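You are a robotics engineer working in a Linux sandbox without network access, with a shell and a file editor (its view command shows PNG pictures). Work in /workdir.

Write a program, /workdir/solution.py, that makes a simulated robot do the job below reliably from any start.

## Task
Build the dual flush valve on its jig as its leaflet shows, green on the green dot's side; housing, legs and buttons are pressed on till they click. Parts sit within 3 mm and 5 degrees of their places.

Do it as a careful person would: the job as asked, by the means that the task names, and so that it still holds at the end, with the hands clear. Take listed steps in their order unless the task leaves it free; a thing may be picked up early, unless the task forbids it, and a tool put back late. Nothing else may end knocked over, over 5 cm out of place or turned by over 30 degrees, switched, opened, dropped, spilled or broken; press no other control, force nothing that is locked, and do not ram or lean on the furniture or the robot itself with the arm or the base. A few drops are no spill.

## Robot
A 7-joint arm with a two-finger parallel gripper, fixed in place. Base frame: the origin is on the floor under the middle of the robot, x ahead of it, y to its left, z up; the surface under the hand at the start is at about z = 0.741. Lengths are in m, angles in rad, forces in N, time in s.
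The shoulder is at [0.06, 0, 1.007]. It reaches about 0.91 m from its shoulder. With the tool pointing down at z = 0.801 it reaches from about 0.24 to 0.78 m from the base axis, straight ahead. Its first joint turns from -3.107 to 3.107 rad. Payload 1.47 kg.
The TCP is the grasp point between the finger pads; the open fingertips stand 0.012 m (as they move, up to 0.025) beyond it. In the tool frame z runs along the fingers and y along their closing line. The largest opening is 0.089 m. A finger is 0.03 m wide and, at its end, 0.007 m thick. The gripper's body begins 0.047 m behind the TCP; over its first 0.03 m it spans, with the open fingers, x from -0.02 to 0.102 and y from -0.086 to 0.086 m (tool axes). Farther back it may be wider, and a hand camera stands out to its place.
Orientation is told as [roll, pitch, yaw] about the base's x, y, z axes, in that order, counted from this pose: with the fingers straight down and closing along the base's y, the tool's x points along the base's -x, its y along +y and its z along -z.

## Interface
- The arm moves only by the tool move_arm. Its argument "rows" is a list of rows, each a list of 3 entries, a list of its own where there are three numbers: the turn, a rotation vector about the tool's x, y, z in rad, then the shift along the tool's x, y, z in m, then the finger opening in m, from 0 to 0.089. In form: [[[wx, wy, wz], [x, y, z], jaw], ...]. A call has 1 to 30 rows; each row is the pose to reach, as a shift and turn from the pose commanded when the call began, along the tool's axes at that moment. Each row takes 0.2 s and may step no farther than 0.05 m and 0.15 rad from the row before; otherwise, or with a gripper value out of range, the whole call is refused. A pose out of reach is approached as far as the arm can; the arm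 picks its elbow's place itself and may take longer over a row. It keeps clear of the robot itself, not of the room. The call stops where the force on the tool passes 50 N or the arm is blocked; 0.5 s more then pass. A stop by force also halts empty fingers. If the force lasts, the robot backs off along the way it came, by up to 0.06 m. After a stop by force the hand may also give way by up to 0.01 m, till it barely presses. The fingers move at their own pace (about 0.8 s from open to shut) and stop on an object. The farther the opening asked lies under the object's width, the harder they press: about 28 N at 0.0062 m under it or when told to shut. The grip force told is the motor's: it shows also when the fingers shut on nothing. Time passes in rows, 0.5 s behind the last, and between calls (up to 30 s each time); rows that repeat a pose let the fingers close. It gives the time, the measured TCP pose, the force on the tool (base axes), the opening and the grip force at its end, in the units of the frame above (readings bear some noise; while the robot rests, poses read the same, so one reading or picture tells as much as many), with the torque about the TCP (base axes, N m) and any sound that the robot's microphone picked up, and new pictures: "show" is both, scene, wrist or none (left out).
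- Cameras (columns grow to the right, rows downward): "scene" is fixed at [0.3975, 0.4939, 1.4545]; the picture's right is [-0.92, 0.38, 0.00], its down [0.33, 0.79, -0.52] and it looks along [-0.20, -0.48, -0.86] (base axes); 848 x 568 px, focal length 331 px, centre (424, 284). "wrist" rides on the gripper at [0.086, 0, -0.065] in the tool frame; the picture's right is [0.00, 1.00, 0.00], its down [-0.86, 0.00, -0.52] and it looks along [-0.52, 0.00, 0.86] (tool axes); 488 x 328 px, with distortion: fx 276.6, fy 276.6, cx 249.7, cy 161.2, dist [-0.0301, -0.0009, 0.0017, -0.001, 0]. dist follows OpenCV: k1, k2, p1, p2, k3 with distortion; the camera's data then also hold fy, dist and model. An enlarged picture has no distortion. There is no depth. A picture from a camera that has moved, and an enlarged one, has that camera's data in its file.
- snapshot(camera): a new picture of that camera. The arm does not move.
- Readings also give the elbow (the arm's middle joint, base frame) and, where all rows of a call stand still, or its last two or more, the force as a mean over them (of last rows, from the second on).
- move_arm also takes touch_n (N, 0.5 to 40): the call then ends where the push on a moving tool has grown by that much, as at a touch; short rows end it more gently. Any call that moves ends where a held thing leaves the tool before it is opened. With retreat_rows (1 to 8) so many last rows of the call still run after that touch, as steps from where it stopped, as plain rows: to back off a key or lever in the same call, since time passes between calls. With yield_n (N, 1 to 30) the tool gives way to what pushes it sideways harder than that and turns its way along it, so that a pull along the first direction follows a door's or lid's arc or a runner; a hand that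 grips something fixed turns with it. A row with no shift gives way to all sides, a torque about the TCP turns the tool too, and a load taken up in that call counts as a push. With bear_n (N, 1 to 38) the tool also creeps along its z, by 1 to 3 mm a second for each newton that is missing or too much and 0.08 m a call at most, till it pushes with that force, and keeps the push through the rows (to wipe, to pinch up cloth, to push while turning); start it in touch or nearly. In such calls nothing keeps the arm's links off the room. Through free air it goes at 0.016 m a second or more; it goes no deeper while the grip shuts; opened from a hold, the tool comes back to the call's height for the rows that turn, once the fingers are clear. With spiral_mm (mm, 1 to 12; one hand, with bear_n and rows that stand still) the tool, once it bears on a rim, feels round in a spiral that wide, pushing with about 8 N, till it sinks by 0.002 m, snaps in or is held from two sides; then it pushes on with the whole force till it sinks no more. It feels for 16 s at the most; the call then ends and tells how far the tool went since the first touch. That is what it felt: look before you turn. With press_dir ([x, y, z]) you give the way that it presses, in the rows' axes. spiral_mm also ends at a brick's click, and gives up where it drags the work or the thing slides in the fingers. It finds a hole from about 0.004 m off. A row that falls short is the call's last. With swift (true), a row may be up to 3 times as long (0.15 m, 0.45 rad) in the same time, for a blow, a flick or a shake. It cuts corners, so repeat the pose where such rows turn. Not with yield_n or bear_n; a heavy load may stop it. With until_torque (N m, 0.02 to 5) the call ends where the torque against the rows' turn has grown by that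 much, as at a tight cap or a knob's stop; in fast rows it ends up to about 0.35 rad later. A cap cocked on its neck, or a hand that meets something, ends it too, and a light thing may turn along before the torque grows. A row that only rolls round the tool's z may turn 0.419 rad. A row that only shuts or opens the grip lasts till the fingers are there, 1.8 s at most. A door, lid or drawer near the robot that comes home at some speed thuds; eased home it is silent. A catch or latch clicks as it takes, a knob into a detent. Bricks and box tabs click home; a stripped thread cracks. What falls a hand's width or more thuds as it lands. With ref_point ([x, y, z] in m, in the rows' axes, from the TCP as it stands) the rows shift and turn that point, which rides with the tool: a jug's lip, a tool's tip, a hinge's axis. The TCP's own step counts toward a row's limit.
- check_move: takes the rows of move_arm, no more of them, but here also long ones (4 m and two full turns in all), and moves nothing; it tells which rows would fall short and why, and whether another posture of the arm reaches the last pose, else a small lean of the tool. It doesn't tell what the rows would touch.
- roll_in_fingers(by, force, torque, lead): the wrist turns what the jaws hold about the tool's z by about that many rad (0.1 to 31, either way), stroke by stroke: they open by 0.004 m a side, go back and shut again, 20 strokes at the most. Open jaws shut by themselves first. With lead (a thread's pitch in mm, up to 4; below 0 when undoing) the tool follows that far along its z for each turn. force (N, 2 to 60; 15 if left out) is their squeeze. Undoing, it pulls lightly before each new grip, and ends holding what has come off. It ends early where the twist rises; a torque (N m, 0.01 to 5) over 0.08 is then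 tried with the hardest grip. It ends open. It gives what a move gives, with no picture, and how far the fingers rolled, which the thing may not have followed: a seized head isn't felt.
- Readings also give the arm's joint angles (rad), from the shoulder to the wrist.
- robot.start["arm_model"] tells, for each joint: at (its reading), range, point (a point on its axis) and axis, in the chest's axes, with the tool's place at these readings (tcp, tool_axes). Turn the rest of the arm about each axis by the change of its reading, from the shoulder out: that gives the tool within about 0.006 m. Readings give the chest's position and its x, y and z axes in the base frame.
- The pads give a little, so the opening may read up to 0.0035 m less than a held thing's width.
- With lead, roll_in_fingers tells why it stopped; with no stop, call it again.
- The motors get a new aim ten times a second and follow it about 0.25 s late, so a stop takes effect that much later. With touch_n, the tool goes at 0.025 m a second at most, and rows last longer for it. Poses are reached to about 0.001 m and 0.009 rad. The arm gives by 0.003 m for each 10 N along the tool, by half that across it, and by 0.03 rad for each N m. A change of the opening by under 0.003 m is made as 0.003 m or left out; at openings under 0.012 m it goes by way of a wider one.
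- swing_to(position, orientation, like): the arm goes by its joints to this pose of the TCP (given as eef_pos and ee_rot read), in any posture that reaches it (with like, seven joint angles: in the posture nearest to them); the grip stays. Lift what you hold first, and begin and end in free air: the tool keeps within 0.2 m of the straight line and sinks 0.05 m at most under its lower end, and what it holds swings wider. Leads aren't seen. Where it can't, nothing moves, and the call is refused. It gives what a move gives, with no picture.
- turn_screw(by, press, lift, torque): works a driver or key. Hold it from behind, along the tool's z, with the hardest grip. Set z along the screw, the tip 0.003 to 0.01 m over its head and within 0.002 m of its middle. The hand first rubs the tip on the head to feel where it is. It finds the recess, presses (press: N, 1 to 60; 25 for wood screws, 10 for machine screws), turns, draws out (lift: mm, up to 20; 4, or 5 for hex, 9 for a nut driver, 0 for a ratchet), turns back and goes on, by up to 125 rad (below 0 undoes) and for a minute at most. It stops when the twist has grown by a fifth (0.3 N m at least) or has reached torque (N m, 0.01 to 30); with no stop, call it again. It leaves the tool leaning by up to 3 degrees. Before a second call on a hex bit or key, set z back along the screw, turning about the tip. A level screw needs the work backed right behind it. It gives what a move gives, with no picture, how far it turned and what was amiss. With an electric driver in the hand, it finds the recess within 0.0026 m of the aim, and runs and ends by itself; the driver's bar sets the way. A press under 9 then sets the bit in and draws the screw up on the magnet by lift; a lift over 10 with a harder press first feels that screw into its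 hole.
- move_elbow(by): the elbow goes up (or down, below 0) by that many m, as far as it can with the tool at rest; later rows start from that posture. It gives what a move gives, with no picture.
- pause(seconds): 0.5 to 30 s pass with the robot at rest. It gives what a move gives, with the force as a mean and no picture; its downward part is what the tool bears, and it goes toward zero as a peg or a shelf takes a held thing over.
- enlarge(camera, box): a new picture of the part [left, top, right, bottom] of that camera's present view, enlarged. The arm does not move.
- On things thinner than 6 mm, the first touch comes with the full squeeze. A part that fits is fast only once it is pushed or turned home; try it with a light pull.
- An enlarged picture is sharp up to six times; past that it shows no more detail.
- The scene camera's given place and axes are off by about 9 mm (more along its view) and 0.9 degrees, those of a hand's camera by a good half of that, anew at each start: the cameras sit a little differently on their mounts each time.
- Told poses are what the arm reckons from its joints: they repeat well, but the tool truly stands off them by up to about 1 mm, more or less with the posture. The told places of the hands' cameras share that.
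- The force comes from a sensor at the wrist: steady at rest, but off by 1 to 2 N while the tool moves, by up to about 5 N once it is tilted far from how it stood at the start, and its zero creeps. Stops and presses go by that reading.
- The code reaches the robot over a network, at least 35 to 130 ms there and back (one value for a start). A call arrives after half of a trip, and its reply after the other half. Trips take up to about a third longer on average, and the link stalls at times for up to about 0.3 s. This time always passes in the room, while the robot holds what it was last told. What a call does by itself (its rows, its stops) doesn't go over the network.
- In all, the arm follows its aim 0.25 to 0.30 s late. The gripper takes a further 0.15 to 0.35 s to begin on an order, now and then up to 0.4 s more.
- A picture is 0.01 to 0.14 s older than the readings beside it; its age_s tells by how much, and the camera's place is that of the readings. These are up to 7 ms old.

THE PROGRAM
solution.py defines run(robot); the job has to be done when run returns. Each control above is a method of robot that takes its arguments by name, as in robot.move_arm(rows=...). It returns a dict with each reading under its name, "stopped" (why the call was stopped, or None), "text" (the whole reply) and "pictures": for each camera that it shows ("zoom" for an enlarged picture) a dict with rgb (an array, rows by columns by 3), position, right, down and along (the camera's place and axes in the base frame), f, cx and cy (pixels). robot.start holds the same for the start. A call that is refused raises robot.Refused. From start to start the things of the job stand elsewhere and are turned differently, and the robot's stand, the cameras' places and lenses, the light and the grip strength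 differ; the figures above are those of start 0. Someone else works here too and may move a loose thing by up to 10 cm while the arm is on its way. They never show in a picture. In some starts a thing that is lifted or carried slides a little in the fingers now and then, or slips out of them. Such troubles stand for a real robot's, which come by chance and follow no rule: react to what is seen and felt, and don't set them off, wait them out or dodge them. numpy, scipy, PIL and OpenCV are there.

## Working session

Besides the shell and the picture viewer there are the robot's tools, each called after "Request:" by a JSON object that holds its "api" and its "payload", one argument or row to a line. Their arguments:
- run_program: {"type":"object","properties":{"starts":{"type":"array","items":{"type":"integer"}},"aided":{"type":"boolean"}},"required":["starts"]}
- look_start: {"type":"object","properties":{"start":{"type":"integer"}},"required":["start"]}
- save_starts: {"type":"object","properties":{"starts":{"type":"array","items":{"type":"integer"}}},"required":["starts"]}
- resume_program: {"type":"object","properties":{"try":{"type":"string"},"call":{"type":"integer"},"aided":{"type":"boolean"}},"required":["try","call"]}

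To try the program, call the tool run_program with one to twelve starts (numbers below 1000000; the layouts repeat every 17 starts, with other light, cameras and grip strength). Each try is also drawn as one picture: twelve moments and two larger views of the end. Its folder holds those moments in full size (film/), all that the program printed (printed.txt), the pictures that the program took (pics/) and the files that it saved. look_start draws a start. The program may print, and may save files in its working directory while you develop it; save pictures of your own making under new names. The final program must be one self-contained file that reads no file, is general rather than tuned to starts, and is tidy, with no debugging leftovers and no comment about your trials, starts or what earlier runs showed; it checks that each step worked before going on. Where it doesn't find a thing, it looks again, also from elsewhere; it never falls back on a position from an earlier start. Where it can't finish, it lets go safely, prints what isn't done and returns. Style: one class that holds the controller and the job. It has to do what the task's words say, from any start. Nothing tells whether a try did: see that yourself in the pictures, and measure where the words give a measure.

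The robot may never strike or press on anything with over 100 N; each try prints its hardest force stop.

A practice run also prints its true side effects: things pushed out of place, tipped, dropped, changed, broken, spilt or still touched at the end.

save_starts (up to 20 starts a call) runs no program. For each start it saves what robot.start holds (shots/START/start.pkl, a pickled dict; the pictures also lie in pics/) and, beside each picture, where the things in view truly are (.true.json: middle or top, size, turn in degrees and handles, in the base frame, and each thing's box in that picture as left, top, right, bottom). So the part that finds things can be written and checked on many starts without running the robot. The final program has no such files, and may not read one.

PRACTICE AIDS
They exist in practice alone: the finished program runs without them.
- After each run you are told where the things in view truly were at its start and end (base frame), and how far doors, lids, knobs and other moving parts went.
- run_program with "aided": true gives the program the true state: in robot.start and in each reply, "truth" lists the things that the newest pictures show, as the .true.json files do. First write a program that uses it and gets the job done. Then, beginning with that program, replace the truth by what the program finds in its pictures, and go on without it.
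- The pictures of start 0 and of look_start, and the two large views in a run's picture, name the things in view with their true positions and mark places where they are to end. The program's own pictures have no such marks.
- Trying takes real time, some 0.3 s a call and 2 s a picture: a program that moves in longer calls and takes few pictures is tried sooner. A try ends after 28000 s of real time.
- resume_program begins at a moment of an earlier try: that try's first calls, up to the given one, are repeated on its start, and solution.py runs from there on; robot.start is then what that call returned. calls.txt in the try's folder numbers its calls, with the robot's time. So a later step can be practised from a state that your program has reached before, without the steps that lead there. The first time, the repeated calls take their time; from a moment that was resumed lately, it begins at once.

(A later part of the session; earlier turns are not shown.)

Request:
{"api": "run_program", "payload": {
  "starts": [9,10,11,12,13,14,15,16],
  "aided": true
}}

```text
start 9: the program ran to its end; ended at 57 s after 52 calls; force stops 0; side effects: none; picture: runs/006_start9/film.png
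truly, at the start (base frame, m): seal ring middle [0.185, 0.276, 0.754], turned -71.0 degrees; plunger tube middle [0.139, 0.548, 0.793], turned 148.0 degrees; yellow float middle [0.21, 0.608, 0.765], turned -1.0 degrees; ring weight middle [0.34, 0.215, 0.756], turned -165.0 degrees; black bridge middle [0.487, 0.268, 0.758], turned -131.0 degrees; green push rod middle [0.584, 0.135, 0.791], turned -52.0 degrees; blue push rod middle [0.612, 0.099, 0.791], turned -52.0 degrees; button bezel middle [0.295, 0.291, 0.756], turned -148.0 degrees; valve housing middle [0.072, 0.404, 0.782], turned -96.0 degrees; bridge leg middle [0.528, 0.208, 0.818], turned -52.0 degrees; bridge leg middle [0.556, 0.172, 0.818], turned -52.0 degrees; large flush button middle [0.65, 0.204, 0.762], turned 59.0 degrees; small flush button middle [0.614, 0.323, 0.762], turned -117.0 degrees; valve base middle [0.417, 0.359, 0.79], turned -45.0 degrees; bench vice screw bar middle [0.688, 0.404, 0.916], turned to 0.0 degrees (shut 0.0, open 200.0); leaflet middle [0.438, 0.607, 0.883], turned -47.0 degrees
truly, at the end (base frame, m): seal ring middle [0.185, 0.276, 0.754], turned -71.0 degrees; plunger tube middle [0.139, 0.548, 0.793], turned 148.0 degrees; yellow float middle [0.21, 0.608, 0.765], turned -1.0 degrees; ring weight middle [0.34, 0.215, 0.756], turned -165.0 degrees; black bridge middle [0.487, 0.268, 0.758], turned -131.0 degrees; green push rod middle [0.584, 0.135, 0.791], turned -52.0 degrees; blue push rod middle [0.612, 0.099, 0.791], turned -52.0 degrees; button bezel middle [0.295, 0.291, 0.756], turned -148.0 degrees; valve housing middle [0.072, 0.404, 0.782], turned -96.0 degrees; bridge leg middle [0.528, 0.208, 0.818], turned -52.0 degrees; bridge leg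 middle [0.556, 0.172, 0.818], turned -52.0 degrees; valve base middle [0.417, 0.359, 0.79], turned -45.0 degrees; leaflet middle [0.438, 0.607, 0.883], turned -47.0 degrees; drilled block middle [0.57, 0.154, 0.761], turned -52.0 degrees; bench vice screw bar middle [0.688, 0.404, 0.916], turned to 0.0 degrees (shut 0.0, open 200.0); bench vice jaw middle [0.74, 0.457, 0.94], slid to 0.0 (shut 0.0, open 0.08)
truly, parts that move: bench vice screw bar turns from 0 (shut) to 200 (open) degrees: 0 at the start, 0 to 0 on the way, 0 at the end; bench vice jaw slides from 0 (shut) to 80 (open) mm: 0 at the start, 0 to 0 on the way, 0 at the end; brown spares box right side turns from 90 (shut) to 0 (open) degrees: -0 at the start, -0 to -0 on the way, -0 at the end; brown spares box right front ear turns from 90 (shut) to 0 (open) degrees: -0 at the start, -0 to -0 on the way, -0 at the end

start 10: the program ran to its end; ended at 59 s after 54 calls; force stops 0; side effects: none; picture: runs/006_start10/film.png
truly, at the start (base frame, m): seal ring middle [0.45, 0.293, 0.752], turned -172.0 degrees; plunger tube middle [0.237, 0.488, 0.791], turned 115.0 degrees; yellow float middle [0.207, 0.374, 0.763], turned 141.0 degrees; ring weight middle [0.203, 0.549, 0.754], turned -6.0 degrees; black bridge middle [0.314, 0.261, 0.756], turned -53.0 degrees; green push rod middle [0.584, 0.29, 0.789], turned -87.0 degrees; blue push rod middle [0.587, 0.244, 0.789], turned -87.0 degrees; button bezel middle [0.36, 0.128, 0.754], turned -61.0 degrees; valve housing middle [0.066, 0.546, 0.78], turned 110.0 degrees; bridge leg middle [0.579, 0.381, 0.816], turned -87.0 degrees; bridge leg middle [0.582, 0.336, 0.816], turned -87.0 degrees; large flush button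 middle [0.454, 0.121, 0.76], turned 8.0 degrees; small flush button middle [0.416, 0.198, 0.76], turned -34.0 degrees; valve insert middle [0.609, -0.015, 0.771], turned -50.0 degrees; flow meter middle [0.652, 0.021, 0.789], turned -50.0 degrees; valve insert middle [0.644, -0.057, 0.771], turned -50.0 degrees
truly, at the end (base frame, m): plunger tube middle [0.237, 0.488, 0.791], turned 115.0 degrees; yellow float middle [0.207, 0.374, 0.763], turned 141.0 degrees; ring weight middle [0.203, 0.549, 0.754], turned -6.0 degrees; black bridge middle [0.314, 0.261, 0.756], turned -53.0 degrees; green push rod middle [0.584, 0.29, 0.789], turned -87.0 degrees; blue push rod middle [0.587, 0.244, 0.789], turned -87.0 degrees; valve housing middle [0.066, 0.546, 0.78], turned 110.0 degrees; bridge leg middle [0.579, 0.381, 0.816], turned -87.0 degrees; bridge leg middle [0.582, 0.336, 0.816], turned -87.0 degrees; valve base middle [0.352, 0.392, 0.788], turned -50.0 degrees; leaflet middle [0.386, 0.645, 0.881], turned -50.0 degrees; drilled block middle [0.583, 0.313, 0.759], turned -87.0 degrees; bench vice screw bar middle [0.625, 0.412, 0.914], turned to 0.0 degrees (shut 0.0, open 200.0); bench vice jaw middle [0.683, 0.46, 0.938], slid to 0.0 (shut 0.0, open 0.08)
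truly, parts that move: bench vice screw bar turns from 0 (shut) to 200 (open) degrees: 0 at the start, 0 to 0 on the way, 0 at the end; bench vice jaw slides from 0 (shut) to 80 (open) mm: 0 at the start, 0 to 0 on the way, 0 at the end; brown spares box right front ear turns from 90 (shut) to 0 (open) degrees: -0 at the start, -0 to -0 on the way, -0 at the end; brown spares box right side turns from 90 (shut) to 0 (open) degrees: -0 at the start, -0 to -0 on the way, -0 at the end

start 11: the program ran to its end; ended at 62 s after 54 calls; force stops 0; side effects: none; picture: runs/006_start11/film.png
truly, at the start (base frame, m): seal ring middle [0.342, 0.58, 0.751], turned 173.0 degrees; plunger tube middle [0.24, 0.497, 0.79], turned 132.0 degrees; yellow float middle [0.139, 0.512, 0.762], turned -35.0 degrees; ring weight middle [0.262, 0.405, 0.753], turned 140.0 degrees; black bridge middle [0.58, 0.087, 0.755], turned 159.0 degrees; green push rod middle [0.58, 0.285, 0.789], turned -73.0 degrees; blue push rod middle [0.593, 0.241, 0.789], turned -73.0 degrees; button bezel middle [0.373, 0.304, 0.754], turned 120.0 degrees; valve housing middle [0.195, 0.681, 0.78], turned 171.0 degrees; bridge leg middle [0.553, 0.373, 0.815], turned -73.0 degrees; bridge leg middle [0.566, 0.329, 0.815], turned -73.0 degrees; large flush button middle [0.47, 0.286, 0.759], turned -82.0 degrees; small flush button middle [0.767, 0.375, 0.759], turned 52.0 degrees; valve insert middle [0.696, 0.043, 0.77], turned -50.0 degrees; flow meter middle [0.739, 0.078, 0.789], turned -50.0 degrees; valve insert middle [0.732, 0.0, 0.77], turned -50.0 degrees
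truly, at the end (base frame, m): seal ring middle [0.342, 0.58, 0.751], turned 173.0 degrees; plunger tube middle [0.24, 0.497, 0.79], turned 132.0 degrees; yellow float middle [0.139, 0.512, 0.762], turned -35.0 degrees; ring weight middle [0.262, 0.405, 0.753], turned 140.0 degrees; button bezel middle [0.373, 0.304, 0.754], turned 120.0 degrees; valve housing middle [0.195, 0.681, 0.78], turned 171.0 degrees; small flush button middle [0.767, 0.375, 0.759], turned 52.0 degrees; valve base middle [0.439, 0.449, 0.787], turned -50.0 degrees; leaflet middle [0.511, 0.679, 0.88], turned -52.0 degrees; bench vice screw bar middle [0.713, 0.469, 0.913], turned to 0.0 degrees (shut 0.0, open 200.0); bench vice jaw middle [0.77, 0.517, 0.937], slid to 0.0 (shut 0.0, open 0.08)
truly, parts that move: bench vice screw bar turns from 0 (shut) to 200 (open) degrees: 0 at the start, 0 to 0 on the way, 0 at the end; brown spares box right front ear turns from 90 (shut) to 0 (open) degrees: -0 at the start, -0 to -0 on the way, -0 at the end; brown spares box right side turns from 90 (shut) to 0 (open) degrees: -0 at the start, -0 to -0 on the way, -0 at the end; bench vice jaw slides from 0 (shut) to 80 (open) mm: 0 at the start, 0 to 0 on the way, 0 at the end

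start 12: the program ran to its end; ended at 58 s after 52 calls; force stops 0; side effects: none; picture: runs/006_start12/film.png
truly, at the start (base frame, m): seal ring middle [0.273, 0.529, 0.749], turned 65.0 degrees; plunger tube middle [0.282, 0.27, 0.787], turned -61.0 degrees; yellow float middle [0.183, 0.528, 0.76], turned 74.0 degrees; ring weight middle [0.199, 0.342, 0.751], turned 110.0 degrees; black bridge middle [0.776, 0.286, 0.753], turned -4.0 degrees; green push rod middle [0.552, 0.259, 0.786], turned -73.0 degrees; blue push rod middle [0.565, 0.215, 0.786], turned -73.0 degrees; button bezel middle [0.331, 0.198, 0.751], turned 41.0 degrees; valve housing middle [0.119, 0.425, 0.777], turned -163.0 degrees; bridge leg middle [0.526, 0.347, 0.813], turned -73.0 degrees; bridge leg middle [0.539, 0.303, 0.813], turned -73.0 degrees; large flush button middle [0.653, 0.4, 0.757], turned -26.0 degrees; small flush button middle [0.214, 0.411, 0.757], turned -110.0 degrees; bench vice screw bar middle [0.64, 0.445, 0.911], turned to 0.0 degrees (shut 0.0, open 200.0); drilled block middle [0.546, 0.281, 0.756], turned -73.0 degrees; valve base middle [0.373, 0.382, 0.785], turned -41.0 degrees
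truly, at the end (base frame, m): seal ring middle [0.273, 0.529, 0.749], turned 65.0 degrees; plunger tube middle [0.282, 0.27, 0.787], turned -61.0 degrees; yellow float middle [0.183, 0.528, 0.76], turned 74.0 degrees; ring weight middle [0.199, 0.342, 0.751], turned 110.0 degrees; black bridge middle [0.776, 0.286, 0.753], turned -4.0 degrees; button bezel middle [0.331, 0.198, 0.751], turned 41.0 degrees; valve housing middle [0.119, 0.425, 0.777], turned -163.0 degrees; large flush button middle [0.653, 0.4, 0.757], turned -26.0 degrees; small flush button middle [0.214, 0.411, 0.757], turned -110.0 degrees; valve base middle [0.373, 0.382, 0.785], turned -41.0 degrees; drilled block middle [0.546, 0.281, 0.756], turned -73.0 degrees; leaflet middle [0.391, 0.635, 0.877], turned -40.0 degrees; bench vice screw bar middle [0.64, 0.445, 0.911], turned to 0.0 degrees (shut 0.0, open 200.0); bench vice jaw middle [0.689, 0.502, 0.935], slid to 0.0 (shut 0.0, open 0.08)
truly, parts that move: bench vice screw bar turns from 0 (shut) to 200 (open) degrees: 0 at the start, 0 to 0 on the way, 0 at the end; bench vice jaw slides from 0 (shut) to 80 (open) mm: 0 at the start, 0 to 0 on the way, 0 at the end; brown spares box right side turns from 90 (shut) to 0 (open) degrees: -0 at the start, -0 to -0 on the way, -0 at the end; brown spares box right front ear turns from 90 (shut) to 0 (open) degrees: -0 at the start, -0 to -0 on the way, -0 at the end

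start 13: the program ran to its end; ended at 56 s after 52 calls; force stops 0; side effects: none; picture: runs/006_start13/film.png
truly, at the start (base frame, m): seal ring middle [0.155, 0.642, 0.745], turned 176.0 degrees; plunger tube middle [0.342, 0.646, 0.784], turned -12.0 degrees; yellow float middle [0.297, 0.385, 0.756], turned -78.0 degrees; ring weight middle [0.147, 0.489, 0.747], turned -86.0 degrees; black bridge middle [0.675, 0.481, 0.749], turned -22.0 degrees; green push rod middle [0.679, 0.369, 0.783], turned -41.0 degrees; blue push rod middle [0.714, 0.339, 0.783], turned -41.0 degrees; button bezel middle [0.585, 0.255, 0.748], turned -156.0 degrees; valve housing middle [0.258, 0.515, 0.774], turned -28.0 degrees; bridge leg middle [0.61, 0.43, 0.809], turned -41.0 degrees; bridge leg middle [0.644, 0.399, 0.809], turned -41.0 degrees; large flush button middle [0.455, 0.325, 0.753], turned 20.0 degrees; small flush button middle [0.327, 0.446, 0.753], turned 160.0 degrees; valve base middle [0.436, 0.493, 0.781], turned -39.0 degrees
truly, at the end (base frame, m): seal ring middle [0.155, 0.642, 0.745], turned 176.0 degrees; plunger tube middle [0.342, 0.646, 0.784], turned -12.0 degrees; yellow float middle [0.297, 0.385, 0.756], turned -78.0 degrees; ring weight middle [0.147, 0.489, 0.747], turned -86.0 degrees; black bridge middle [0.675, 0.481, 0.749], turned -22.0 degrees; green push rod middle [0.679, 0.369, 0.783], turned -41.0 degrees; blue push rod middle [0.714, 0.339, 0.783], turned -41.0 degrees; button bezel middle [0.585, 0.255, 0.748], turned -156.0 degrees; valve housing middle [0.258, 0.515, 0.774], turned -28.0 degrees; bridge leg middle [0.61, 0.43, 0.809], turned -41.0 degrees; bridge leg middle [0.644, 0.399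, 0.809], turned -41.0 degrees; large flush button middle [0.455, 0.325, 0.753], turned 20.0 degrees; small flush button middle [0.327, 0.446, 0.753], turned 160.0 degrees; valve base middle [0.436, 0.493, 0.781], turned -39.0 degrees; leaflet middle [0.446, 0.753, 0.874], turned -39.0 degrees; drilled block middle [0.662, 0.384, 0.753], turned -41.0 degrees
truly, parts that move: bench vice screw bar turns from 0 (shut) to 200 (open) degrees: 0 at the start, 0 to 0 on the way, 0 at the end; brown spares box right front ear turns from 90 (shut) to 0 (open) degrees: -0 at the start, -0 to -0 on the way, -0 at the end; brown spares box right side turns from 90 (shut) to 0 (open) degrees: -0 at the start, -0 to -0 on the way, -0 at the end

start 14: the program ran to its end; ended at 60 s after 52 calls; force stops 0; side effects: none; picture: runs/006_start14/film.png
truly, at the start (base frame, m): seal ring middle [0.339, 0.282, 0.745], turned -93.0 degrees; plunger tube middle [0.176, 0.5, 0.784], turned 106.0 degrees; yellow float middle [0.249, 0.367, 0.756], turned 95.0 degrees; ring weight middle [0.216, 0.439, 0.747], turned -59.0 degrees; black bridge middle [0.612, 0.095, 0.749], turned 121.0 degrees; green push rod middle [0.563, 0.285, 0.783], turned -46.0 degrees; blue push rod middle [0.596, 0.252, 0.783], turned -46.0 degrees; button bezel middle [0.622, 0.387, 0.748], turned -54.0 degrees; valve housing middle [0.093, 0.57, 0.774], turned 119.0 degrees; bridge leg middle [0.499, 0.351, 0.809], turned -46.0 degrees; bridge leg middle [0.531, 0.318, 0.809], turned -46.0 degrees; large flush button middle [0.368, 0.222, 0.753], turned 77.0 degrees; small flush button middle [0.451, 0.152, 0.753], turned 110.0 degrees; valve base middle [0.405, 0.415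, 0.781], turned -45.0 degrees
truly, at the end (base frame, m): seal ring middle [0.339, 0.282, 0.745], turned -93.0 degrees; plunger tube middle [0.176, 0.5, 0.784], turned 106.0 degrees; yellow float middle [0.249, 0.367, 0.756], turned 95.0 degrees; ring weight middle [0.216, 0.439, 0.747], turned -59.0 degrees; black bridge middle [0.612, 0.095, 0.749], turned 121.0 degrees; green push rod middle [0.563, 0.285, 0.783], turned -46.0 degrees; blue push rod middle [0.596, 0.252, 0.783], turned -46.0 degrees; button bezel middle [0.622, 0.387, 0.748], turned -54.0 degrees; valve housing middle [0.093, 0.57, 0.774], turned 119.0 degrees; bridge leg middle [0.499, 0.351, 0.809], turned -46.0 degrees; bridge leg middle [0.531, 0.318, 0.809], turned -46.0 degrees; large flush button middle [0.368, 0.222, 0.753], turned 77.0 degrees; small flush button middle [0.451, 0.152, 0.753], turned 110.0 degrees; valve base middle [0.405, 0.415, 0.781], turned -45.0 degrees; drilled block middle [0.547, 0.302, 0.753], turned -46.0 degrees; leaflet middle [0.454, 0.635, 0.874], turned -48.0 degrees
truly, parts that move: bench vice screw bar turns from 0 (shut) to 200 (open) degrees: 0 at the start, 0 to 0 on the way, 0 at the end; brown spares box right front ear turns from 90 (shut) to 0 (open) degrees: -0 at the start, -0 to -0 on the way, -0 at the end; brown spares box right side turns from 90 (shut) to 0 (open) degrees: -0 at the start, -0 to -0 on the way, -0 at the end

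start 15: the program ran to its end; ended at 55 s after 52 calls; force stops 1, the hardest at 50 N; side effects: none; picture: runs/006_start15/film.png
truly, at the start (base frame, m): seal ring middle [0.233, 0.664, 0.737], turned -41.0 degrees; plunger tube middle [0.248, 0.582, 0.776], turned 143.0 degrees; yellow float middle [0.148, 0.626, 0.748], turned 159.0 degrees; ring weight middle [0.115, 0.397, 0.739], turned 40.0 degrees; black bridge middle [0.254, 0.354, 0.741], turned 155.0 degrees; green push rod middle [0.516, 0.199, 0.775], turned -62.0 degrees; blue push rod middle [0.538, 0.158, 0.775], turned -62.0 degrees; button bezel middle [0.463, 0.126, 0.74], turned -47.0 degrees; valve housing middle [0.172, 0.516, 0.766], turned 59.0 degrees; bridge leg middle [0.473, 0.28, 0.801], turned -62.0 degrees; bridge leg middle [0.494, 0.239, 0.801], turned -62.0 degrees; large flush button middle [0.539, 0.369, 0.745], turned -21.0 degrees; small flush button middle [0.364, 0.196, 0.745], turned 19.0 degrees; valve base middle [0.38, 0.443, 0.773], turned -44.0 degrees; drilled block middle [0.505, 0.219, 0.745], turned -62.0 degrees
truly, at the end (base frame, m): seal ring middle [0.233, 0.664, 0.737], turned -41.0 degrees; plunger tube middle [0.248, 0.582, 0.776], turned 143.0 degrees; yellow float middle [0.148, 0.626, 0.748], turned 159.0 degrees; ring weight middle [0.115, 0.397, 0.739], turned 40.0 degrees; black bridge middle [0.254, 0.354, 0.741], turned 155.0 degrees; green push rod middle [0.516, 0.199, 0.775], turned -62.0 degrees; blue push rod middle [0.538, 0.158, 0.775], turned -62.0 degrees; button bezel middle [0.463, 0.126, 0.74], turned -47.0 degrees; valve housing middle [0.172, 0.516, 0.766], turned 59.0 degrees; bridge leg middle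 [0.473, 0.28, 0.801], turned -62.0 degrees; bridge leg middle [0.494, 0.239, 0.801], turned -62.0 degrees; small flush button middle [0.364, 0.196, 0.745], turned 19.0 degrees; valve base middle [0.38, 0.443, 0.773], turned -44.0 degrees; leaflet middle [0.415, 0.701, 0.866], turned -44.0 degrees; drilled block middle [0.505, 0.219, 0.745], turned -62.0 degrees; bench vice screw bar middle [0.65, 0.491, 0.899], turned to 0.0 degrees (shut 0.0, open 200.0)
truly, parts that move: bench vice screw bar turns from 0 (shut) to 200 (open) degrees: 0 at the start, 0 to 0 on the way, 0 at the end; bench vice jaw slides from 0 (shut) to 80 (open) mm: 0 at the start, 0 to 0 on the way, 0 at the end; brown spares box right front ear turns from 90 (shut) to 0 (open) degrees: -0 at the start, -0 to -0 on the way, -0 at the end; brown spares box right side turns from 90 (shut) to 0 (open) degrees: -0 at the start, -0 to -0 on the way, -0 at the end

start 16: the program ran to its end; ended at 56 s after 52 calls; force stops 0; side effects: none; picture: runs/006_start16/film.png
truly, at the start (base frame, m): seal ring middle [0.35, 0.185, 0.743], turned -52.0 degrees; plunger tube middle [0.051, 0.472, 0.781], turned -79.0 degrees; yellow float middle [0.306, 0.516, 0.754], turned 55.0 degrees; ring weight middle [0.296, 0.409, 0.745], turned -43.0 degrees; black bridge middle [0.697, 0.122, 0.747], turned 148.0 degrees; green push rod middle [0.635, 0.303, 0.78], turned -75.0 degrees; blue push rod middle [0.647, 0.259, 0.78], turned -75.0 degrees; button bezel middle [0.433, 0.141, 0.745], turned -156.0 degrees; valve housing middle [0.246, 0.314, 0.771], turned -23.0 degrees; bridge leg middle [0.611, 0.392, 0.807], turned -75.0 degrees; bridge leg middle [0.623, 0.347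, 0.807], turned -75.0 degrees; large flush button middle [0.578, 0.084, 0.751], turned 74.0 degrees; small flush button middle [0.277, 0.2, 0.751], turned -55.0 degrees; valve base middle [0.402, 0.352, 0.779], turned -48.0 degrees; leaflet middle [0.448, 0.598, 0.872], turned -44.0 degrees; bench vice screw bar middle [0.675, 0.38, 0.905], turned to 0.0 degrees (shut 0.0, open 200.0)
truly, at the end (base frame, m): seal ring middle [0.35, 0.185, 0.743], turned -52.0 degrees; plunger tube middle [0.051, 0.472, 0.781], turned -79.0 degrees; yellow float middle [0.306, 0.516, 0.754], turned 55.0 degrees; ring weight middle [0.296, 0.409, 0.745], turned -43.0 degrees; black bridge middle [0.697, 0.122, 0.747], turned 148.0 degrees; green push rod middle [0.635, 0.303, 0.78], turned -75.0 degrees; blue push rod middle [0.647, 0.259, 0.78], turned -75.0 degrees; button bezel middle [0.433, 0.141, 0.745], turned -156.0 degrees; valve housing middle [0.246, 0.314, 0.771], turned -23.0 degrees; bridge leg middle [0.611, 0.392, 0.807], turned -75.0 degrees; bridge leg middle [0.623, 0.347, 0.807], turned -75.0 degrees; large flush button middle [0.578, 0.084, 0.751], turned 74.0 degrees; small flush button middle [0.277, 0.2, 0.751], turned -55.0 degrees; valve base middle [0.402, 0.352, 0.779], turned -48.0 degrees; leaflet middle [0.448, 0.598, 0.872], turned -44.0 degrees; drilled block middle [0.629, 0.325, 0.75], turned -75.0 degrees
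truly, parts that move: bench vice screw bar turns from 0 (shut) to 200 (open) degrees: 0 at the start, 0 to 0 on the way, 0 at the end; bench vice jaw slides from 0 (shut) to 80 (open) mm: 0 at the start, 0 to 0 on the way, 0 at the end; brown spares box right side turns from 90 (shut) to 0 (open) degrees: -0 at the start, -0 to -0 on the way, -0 at the end; brown spares box right front ear turns from 90 (shut) to 0 (open) degrees: -0 at the start, -0 to -0 on the way, -0 at the end
```

```bash
cd /workdir
grep -v '^[a-z_ ]*:' runs/006_start15/log.txt | grep -B2 -A2 -i 'stopped' | cut -c1-330 | head -8; grep -A3 -m1 '^time_s' runs/006_start15/log.txt
cat > dev/data.py <<'E'
import pickle,glob,numpy as np
def load(s):
    f=[x for x in glob.glob(f'/workdir/runs/00[456]_start{s}/log.pkl')][0]
    L=pickle.load(open(f,'rb'));T={}
    for tag,r in L:
        for t in r.get('truth',[]): T[t['name']]=t
    return L,T
E
cd dev; cat > t2.py <<'E'
from data import *
np.set_printoptions(precision=0,suppress=True,linewidth=160)
for s in range(17):
    L,T=load(s);v=T['bench vice screw bar'];b=T['valve base'];l=T['leaflet']
    a=np.radians(b['yaw']);R=np.array([[np.cos(a),np.sin(a)],[-np.sin(a),np.cos(a)]]);f=lambda p:R@(np.array(p[:2])-b['centre'][:2])*1000
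    far=[(n.split()[0],round(float(np.hypot(t['centre'][0]-.06,t['centre'][1])),3)) for n,t in T.items() if 'size' in t and np.hypot(t['centre'][0]-.06,t['centre'][1])>.7 and any(k in n for k in('ring','tube','float','bridge','rod','button','housing'))]
    tz=[r['eef_pos'][2] for t,r in L if t=='touched'][0]-b['foot_top_z'][1]
    print(s,'ax %.1f'%(np.degrees(np.arctan2(v['axis'][1],v['axis'][0]))+90-b['yaw']),'vice',f(v['centre']),'leaf',f(l['centre']),l['yaw']-b['yaw'],'block',f(T['drilled block']['centre']),T['drilled block']['yaw']-b['yaw'],'robot',f([.06,0]),far,'%.4f'%tz)
    if s in(11,):print({n:(f(t['centre']),t.get('size'),round(t['centre'][2]-b['foot_top_z'][0],3)) for n,t in T.items() if not any(k in n for k in('ring','tube','float','bridge','rod','button','housing'))})
E
python3 t2.py
```

```text
touch err [-0.1  0.7 -0.1] [-3.6  3.5 -2.6] q [1.173, 0.297, -0.255, 1.772, 0.084, 1.089, 1.66] None t 46.2 [0.1, 0.0, -0.2]
touch err [-0.3 -0.3  0. ] [ 1.4 -1.4 -3.6] q [1.194, 0.405, -0.272, 1.892, 0.14, 0.86, 1.623] None t 47.8 [0.0, 0.4, -0.2]
touch err [0.8 1.3 9.1] [ 2.2 -2.1 -3.6] q [1.189, 0.422, -0.267, 1.892, 0.145, 0.843, 1.62] stopped in row 2: the force on the tool passed its limit at 50 N (the readings are from after the stop); the commanded pose is now the measured one t 49.0 [1.1, 1.1, 0.6]
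joints allow a turn about the tool's z of: [1.92, -5.411]
stopped in row 2: the force on the tool passed its limit at 50 N (the readings are from after the stop); the commanded pose is now the measured one
after err [-0.8 -0.8  0.1] [ 1.4 -1.4 -3.6] q [1.192, 0.403, -0.271, 1.897, 0.138, 0.859, 1.625] None t 51.8 [0.2, 0.3, -0.3]
after err [-1.1 -0.9 -0.2] [ 1.4 -1.4 -3.6] q [1.194, 0.286, -0.278, 1.789, 0.087, 1.075, 1.658] None t 53.3 [-0.1, 0.2, -0.2]
time_s: 49.0
eef_pos: [0.3808, 0.4443, 0.8371]
ee_rot: [-0.003, 0.0, 2.37]
wrist_force: [1.1, 1.1, 0.6]
0 ax 0.0 vice [160. 223.] leaf [-151.  198.] 0.0 block [203.  40.] -6.0 robot [  94. -525.] [('black', 0.738)] 0.0237
1 ax 0.0 vice [161. 222.] leaf [-184.  195.] -2.0 block [225. -33.] -11.0 robot [  32. -610.] [('large', 0.802)] 0.0242
2 ax -0.3 vice [160. 223.] leaf [-113.  199.] 2.0 block [249.   0.] -2.0 robot [  42. -610.] [('black', 0.761)] 0.0242
3 ax 0.3 vice [160. 222.] leaf [-181.  184.] 2.0 block [162. 125.] 5.0 robot [  84. -548.] [] 0.0243
4 ax 0.4 vice [159. 224.] leaf [-185.  185.] 1.0 block [208.  78.] 4.0 robot [  34. -495.] [('small', 0.708)] 0.0245
5 ax 0.2 vice [159. 224.] leaf [-134.  215.] 0.0 block [222.  92.] -6.0 robot [  31. -539.] [] 0.0241
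6 ax -0.6 vice [162. 222.] leaf [-117.  216.] -1.0 block [199.  77.] -20.0 robot [  62. -483.] [] 0.0247
7 ax -0.4 vice [161. 222.] leaf [-161.  209.] -2.0 block [193.  47.] 15.0 robot [ -11. -622.] [('plunger', 0.706), ('green', 0.712), ('blue', 0.738)] 0.0244
8 ax 0.0 vice [161. 222.] leaf [-178.  199.] 3.0 block [204.  29.] -12.0 robot [ 120. -623.] [('small', 0.796)] 0.0240
9 ax 0.4 vice [160. 223.] leaf [-161.  190.] -2.0 block [253. -37.] -7.0 robot [   1. -506.] [] 0.0243
10 ax -0.3 vice [160. 222.] leaf [-172.  189.] 0.0 block [209. 126.] -37.0 robot [ 113. -476.] [] 0.0241
11 ax -0.3 vice [161. 223.] leaf [-130.  203.] -2.0 block [195.  11.] -23.0 robot [ 100. -579.] [('small', 0.8)] 0.0238
{'valve insert': (array([476., -64.]), [0.022, 0.022, 0.036], 0.023), 'flow meter': (array([477.,  -9.]), [0.026, 0.026, 0.072], 0.042), 'bench vice screw bar': (array([161., 223.]), None, 0.166), 'valve base': (array([0., 0.]), [0.15, 0.13, 0.08], 0.04), 'drilled block': (array([195.,  11.]), [0.18, 0.04, 0.023], 0.012), 'leaflet': (array([-130.,  203.]), [0.42, 0.193, 0.265], 0.133), 'brown spares box right front ear': (array([-441., -131.]), None, 0.002), 'brown spares box right side': (array([-441.,  -39.]), None, 0.002)}
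12 ax -0.3 vice [160. 223.] leaf [-152.  203.] 1.0 block [197.  37.] -32.0 robot [  14. -494.] [('black', 0.771), ('large', 0.715)] 0.0243
13 ax 0.1 vice [160. 224.] leaf [-156.  208.] 0.0 block [244.  58.] -2.0 robot [  18. -620.] [('plunger', 0.705), ('black', 0.781), ('green', 0.721), ('blue', 0.737), ('bridge', 0.707)] 0.0248
14 ax 0.4 vice [159. 224.] leaf [-121.  190.] -3.0 block [180.  21.] -1.0 robot [  49. -537.] [] 0.0248
15 ax -0.2 vice [161. 222.] leaf [-154.  210.] 0.0 block [246. -74.] -18.0 robot [  78. -541.] [] 0.0239
16 ax -0.7 vice [162. 222.] leaf [-152.  199.] 4.0 block [172. 151.] -27.0 robot [  33. -490.] [] 0.0244
```

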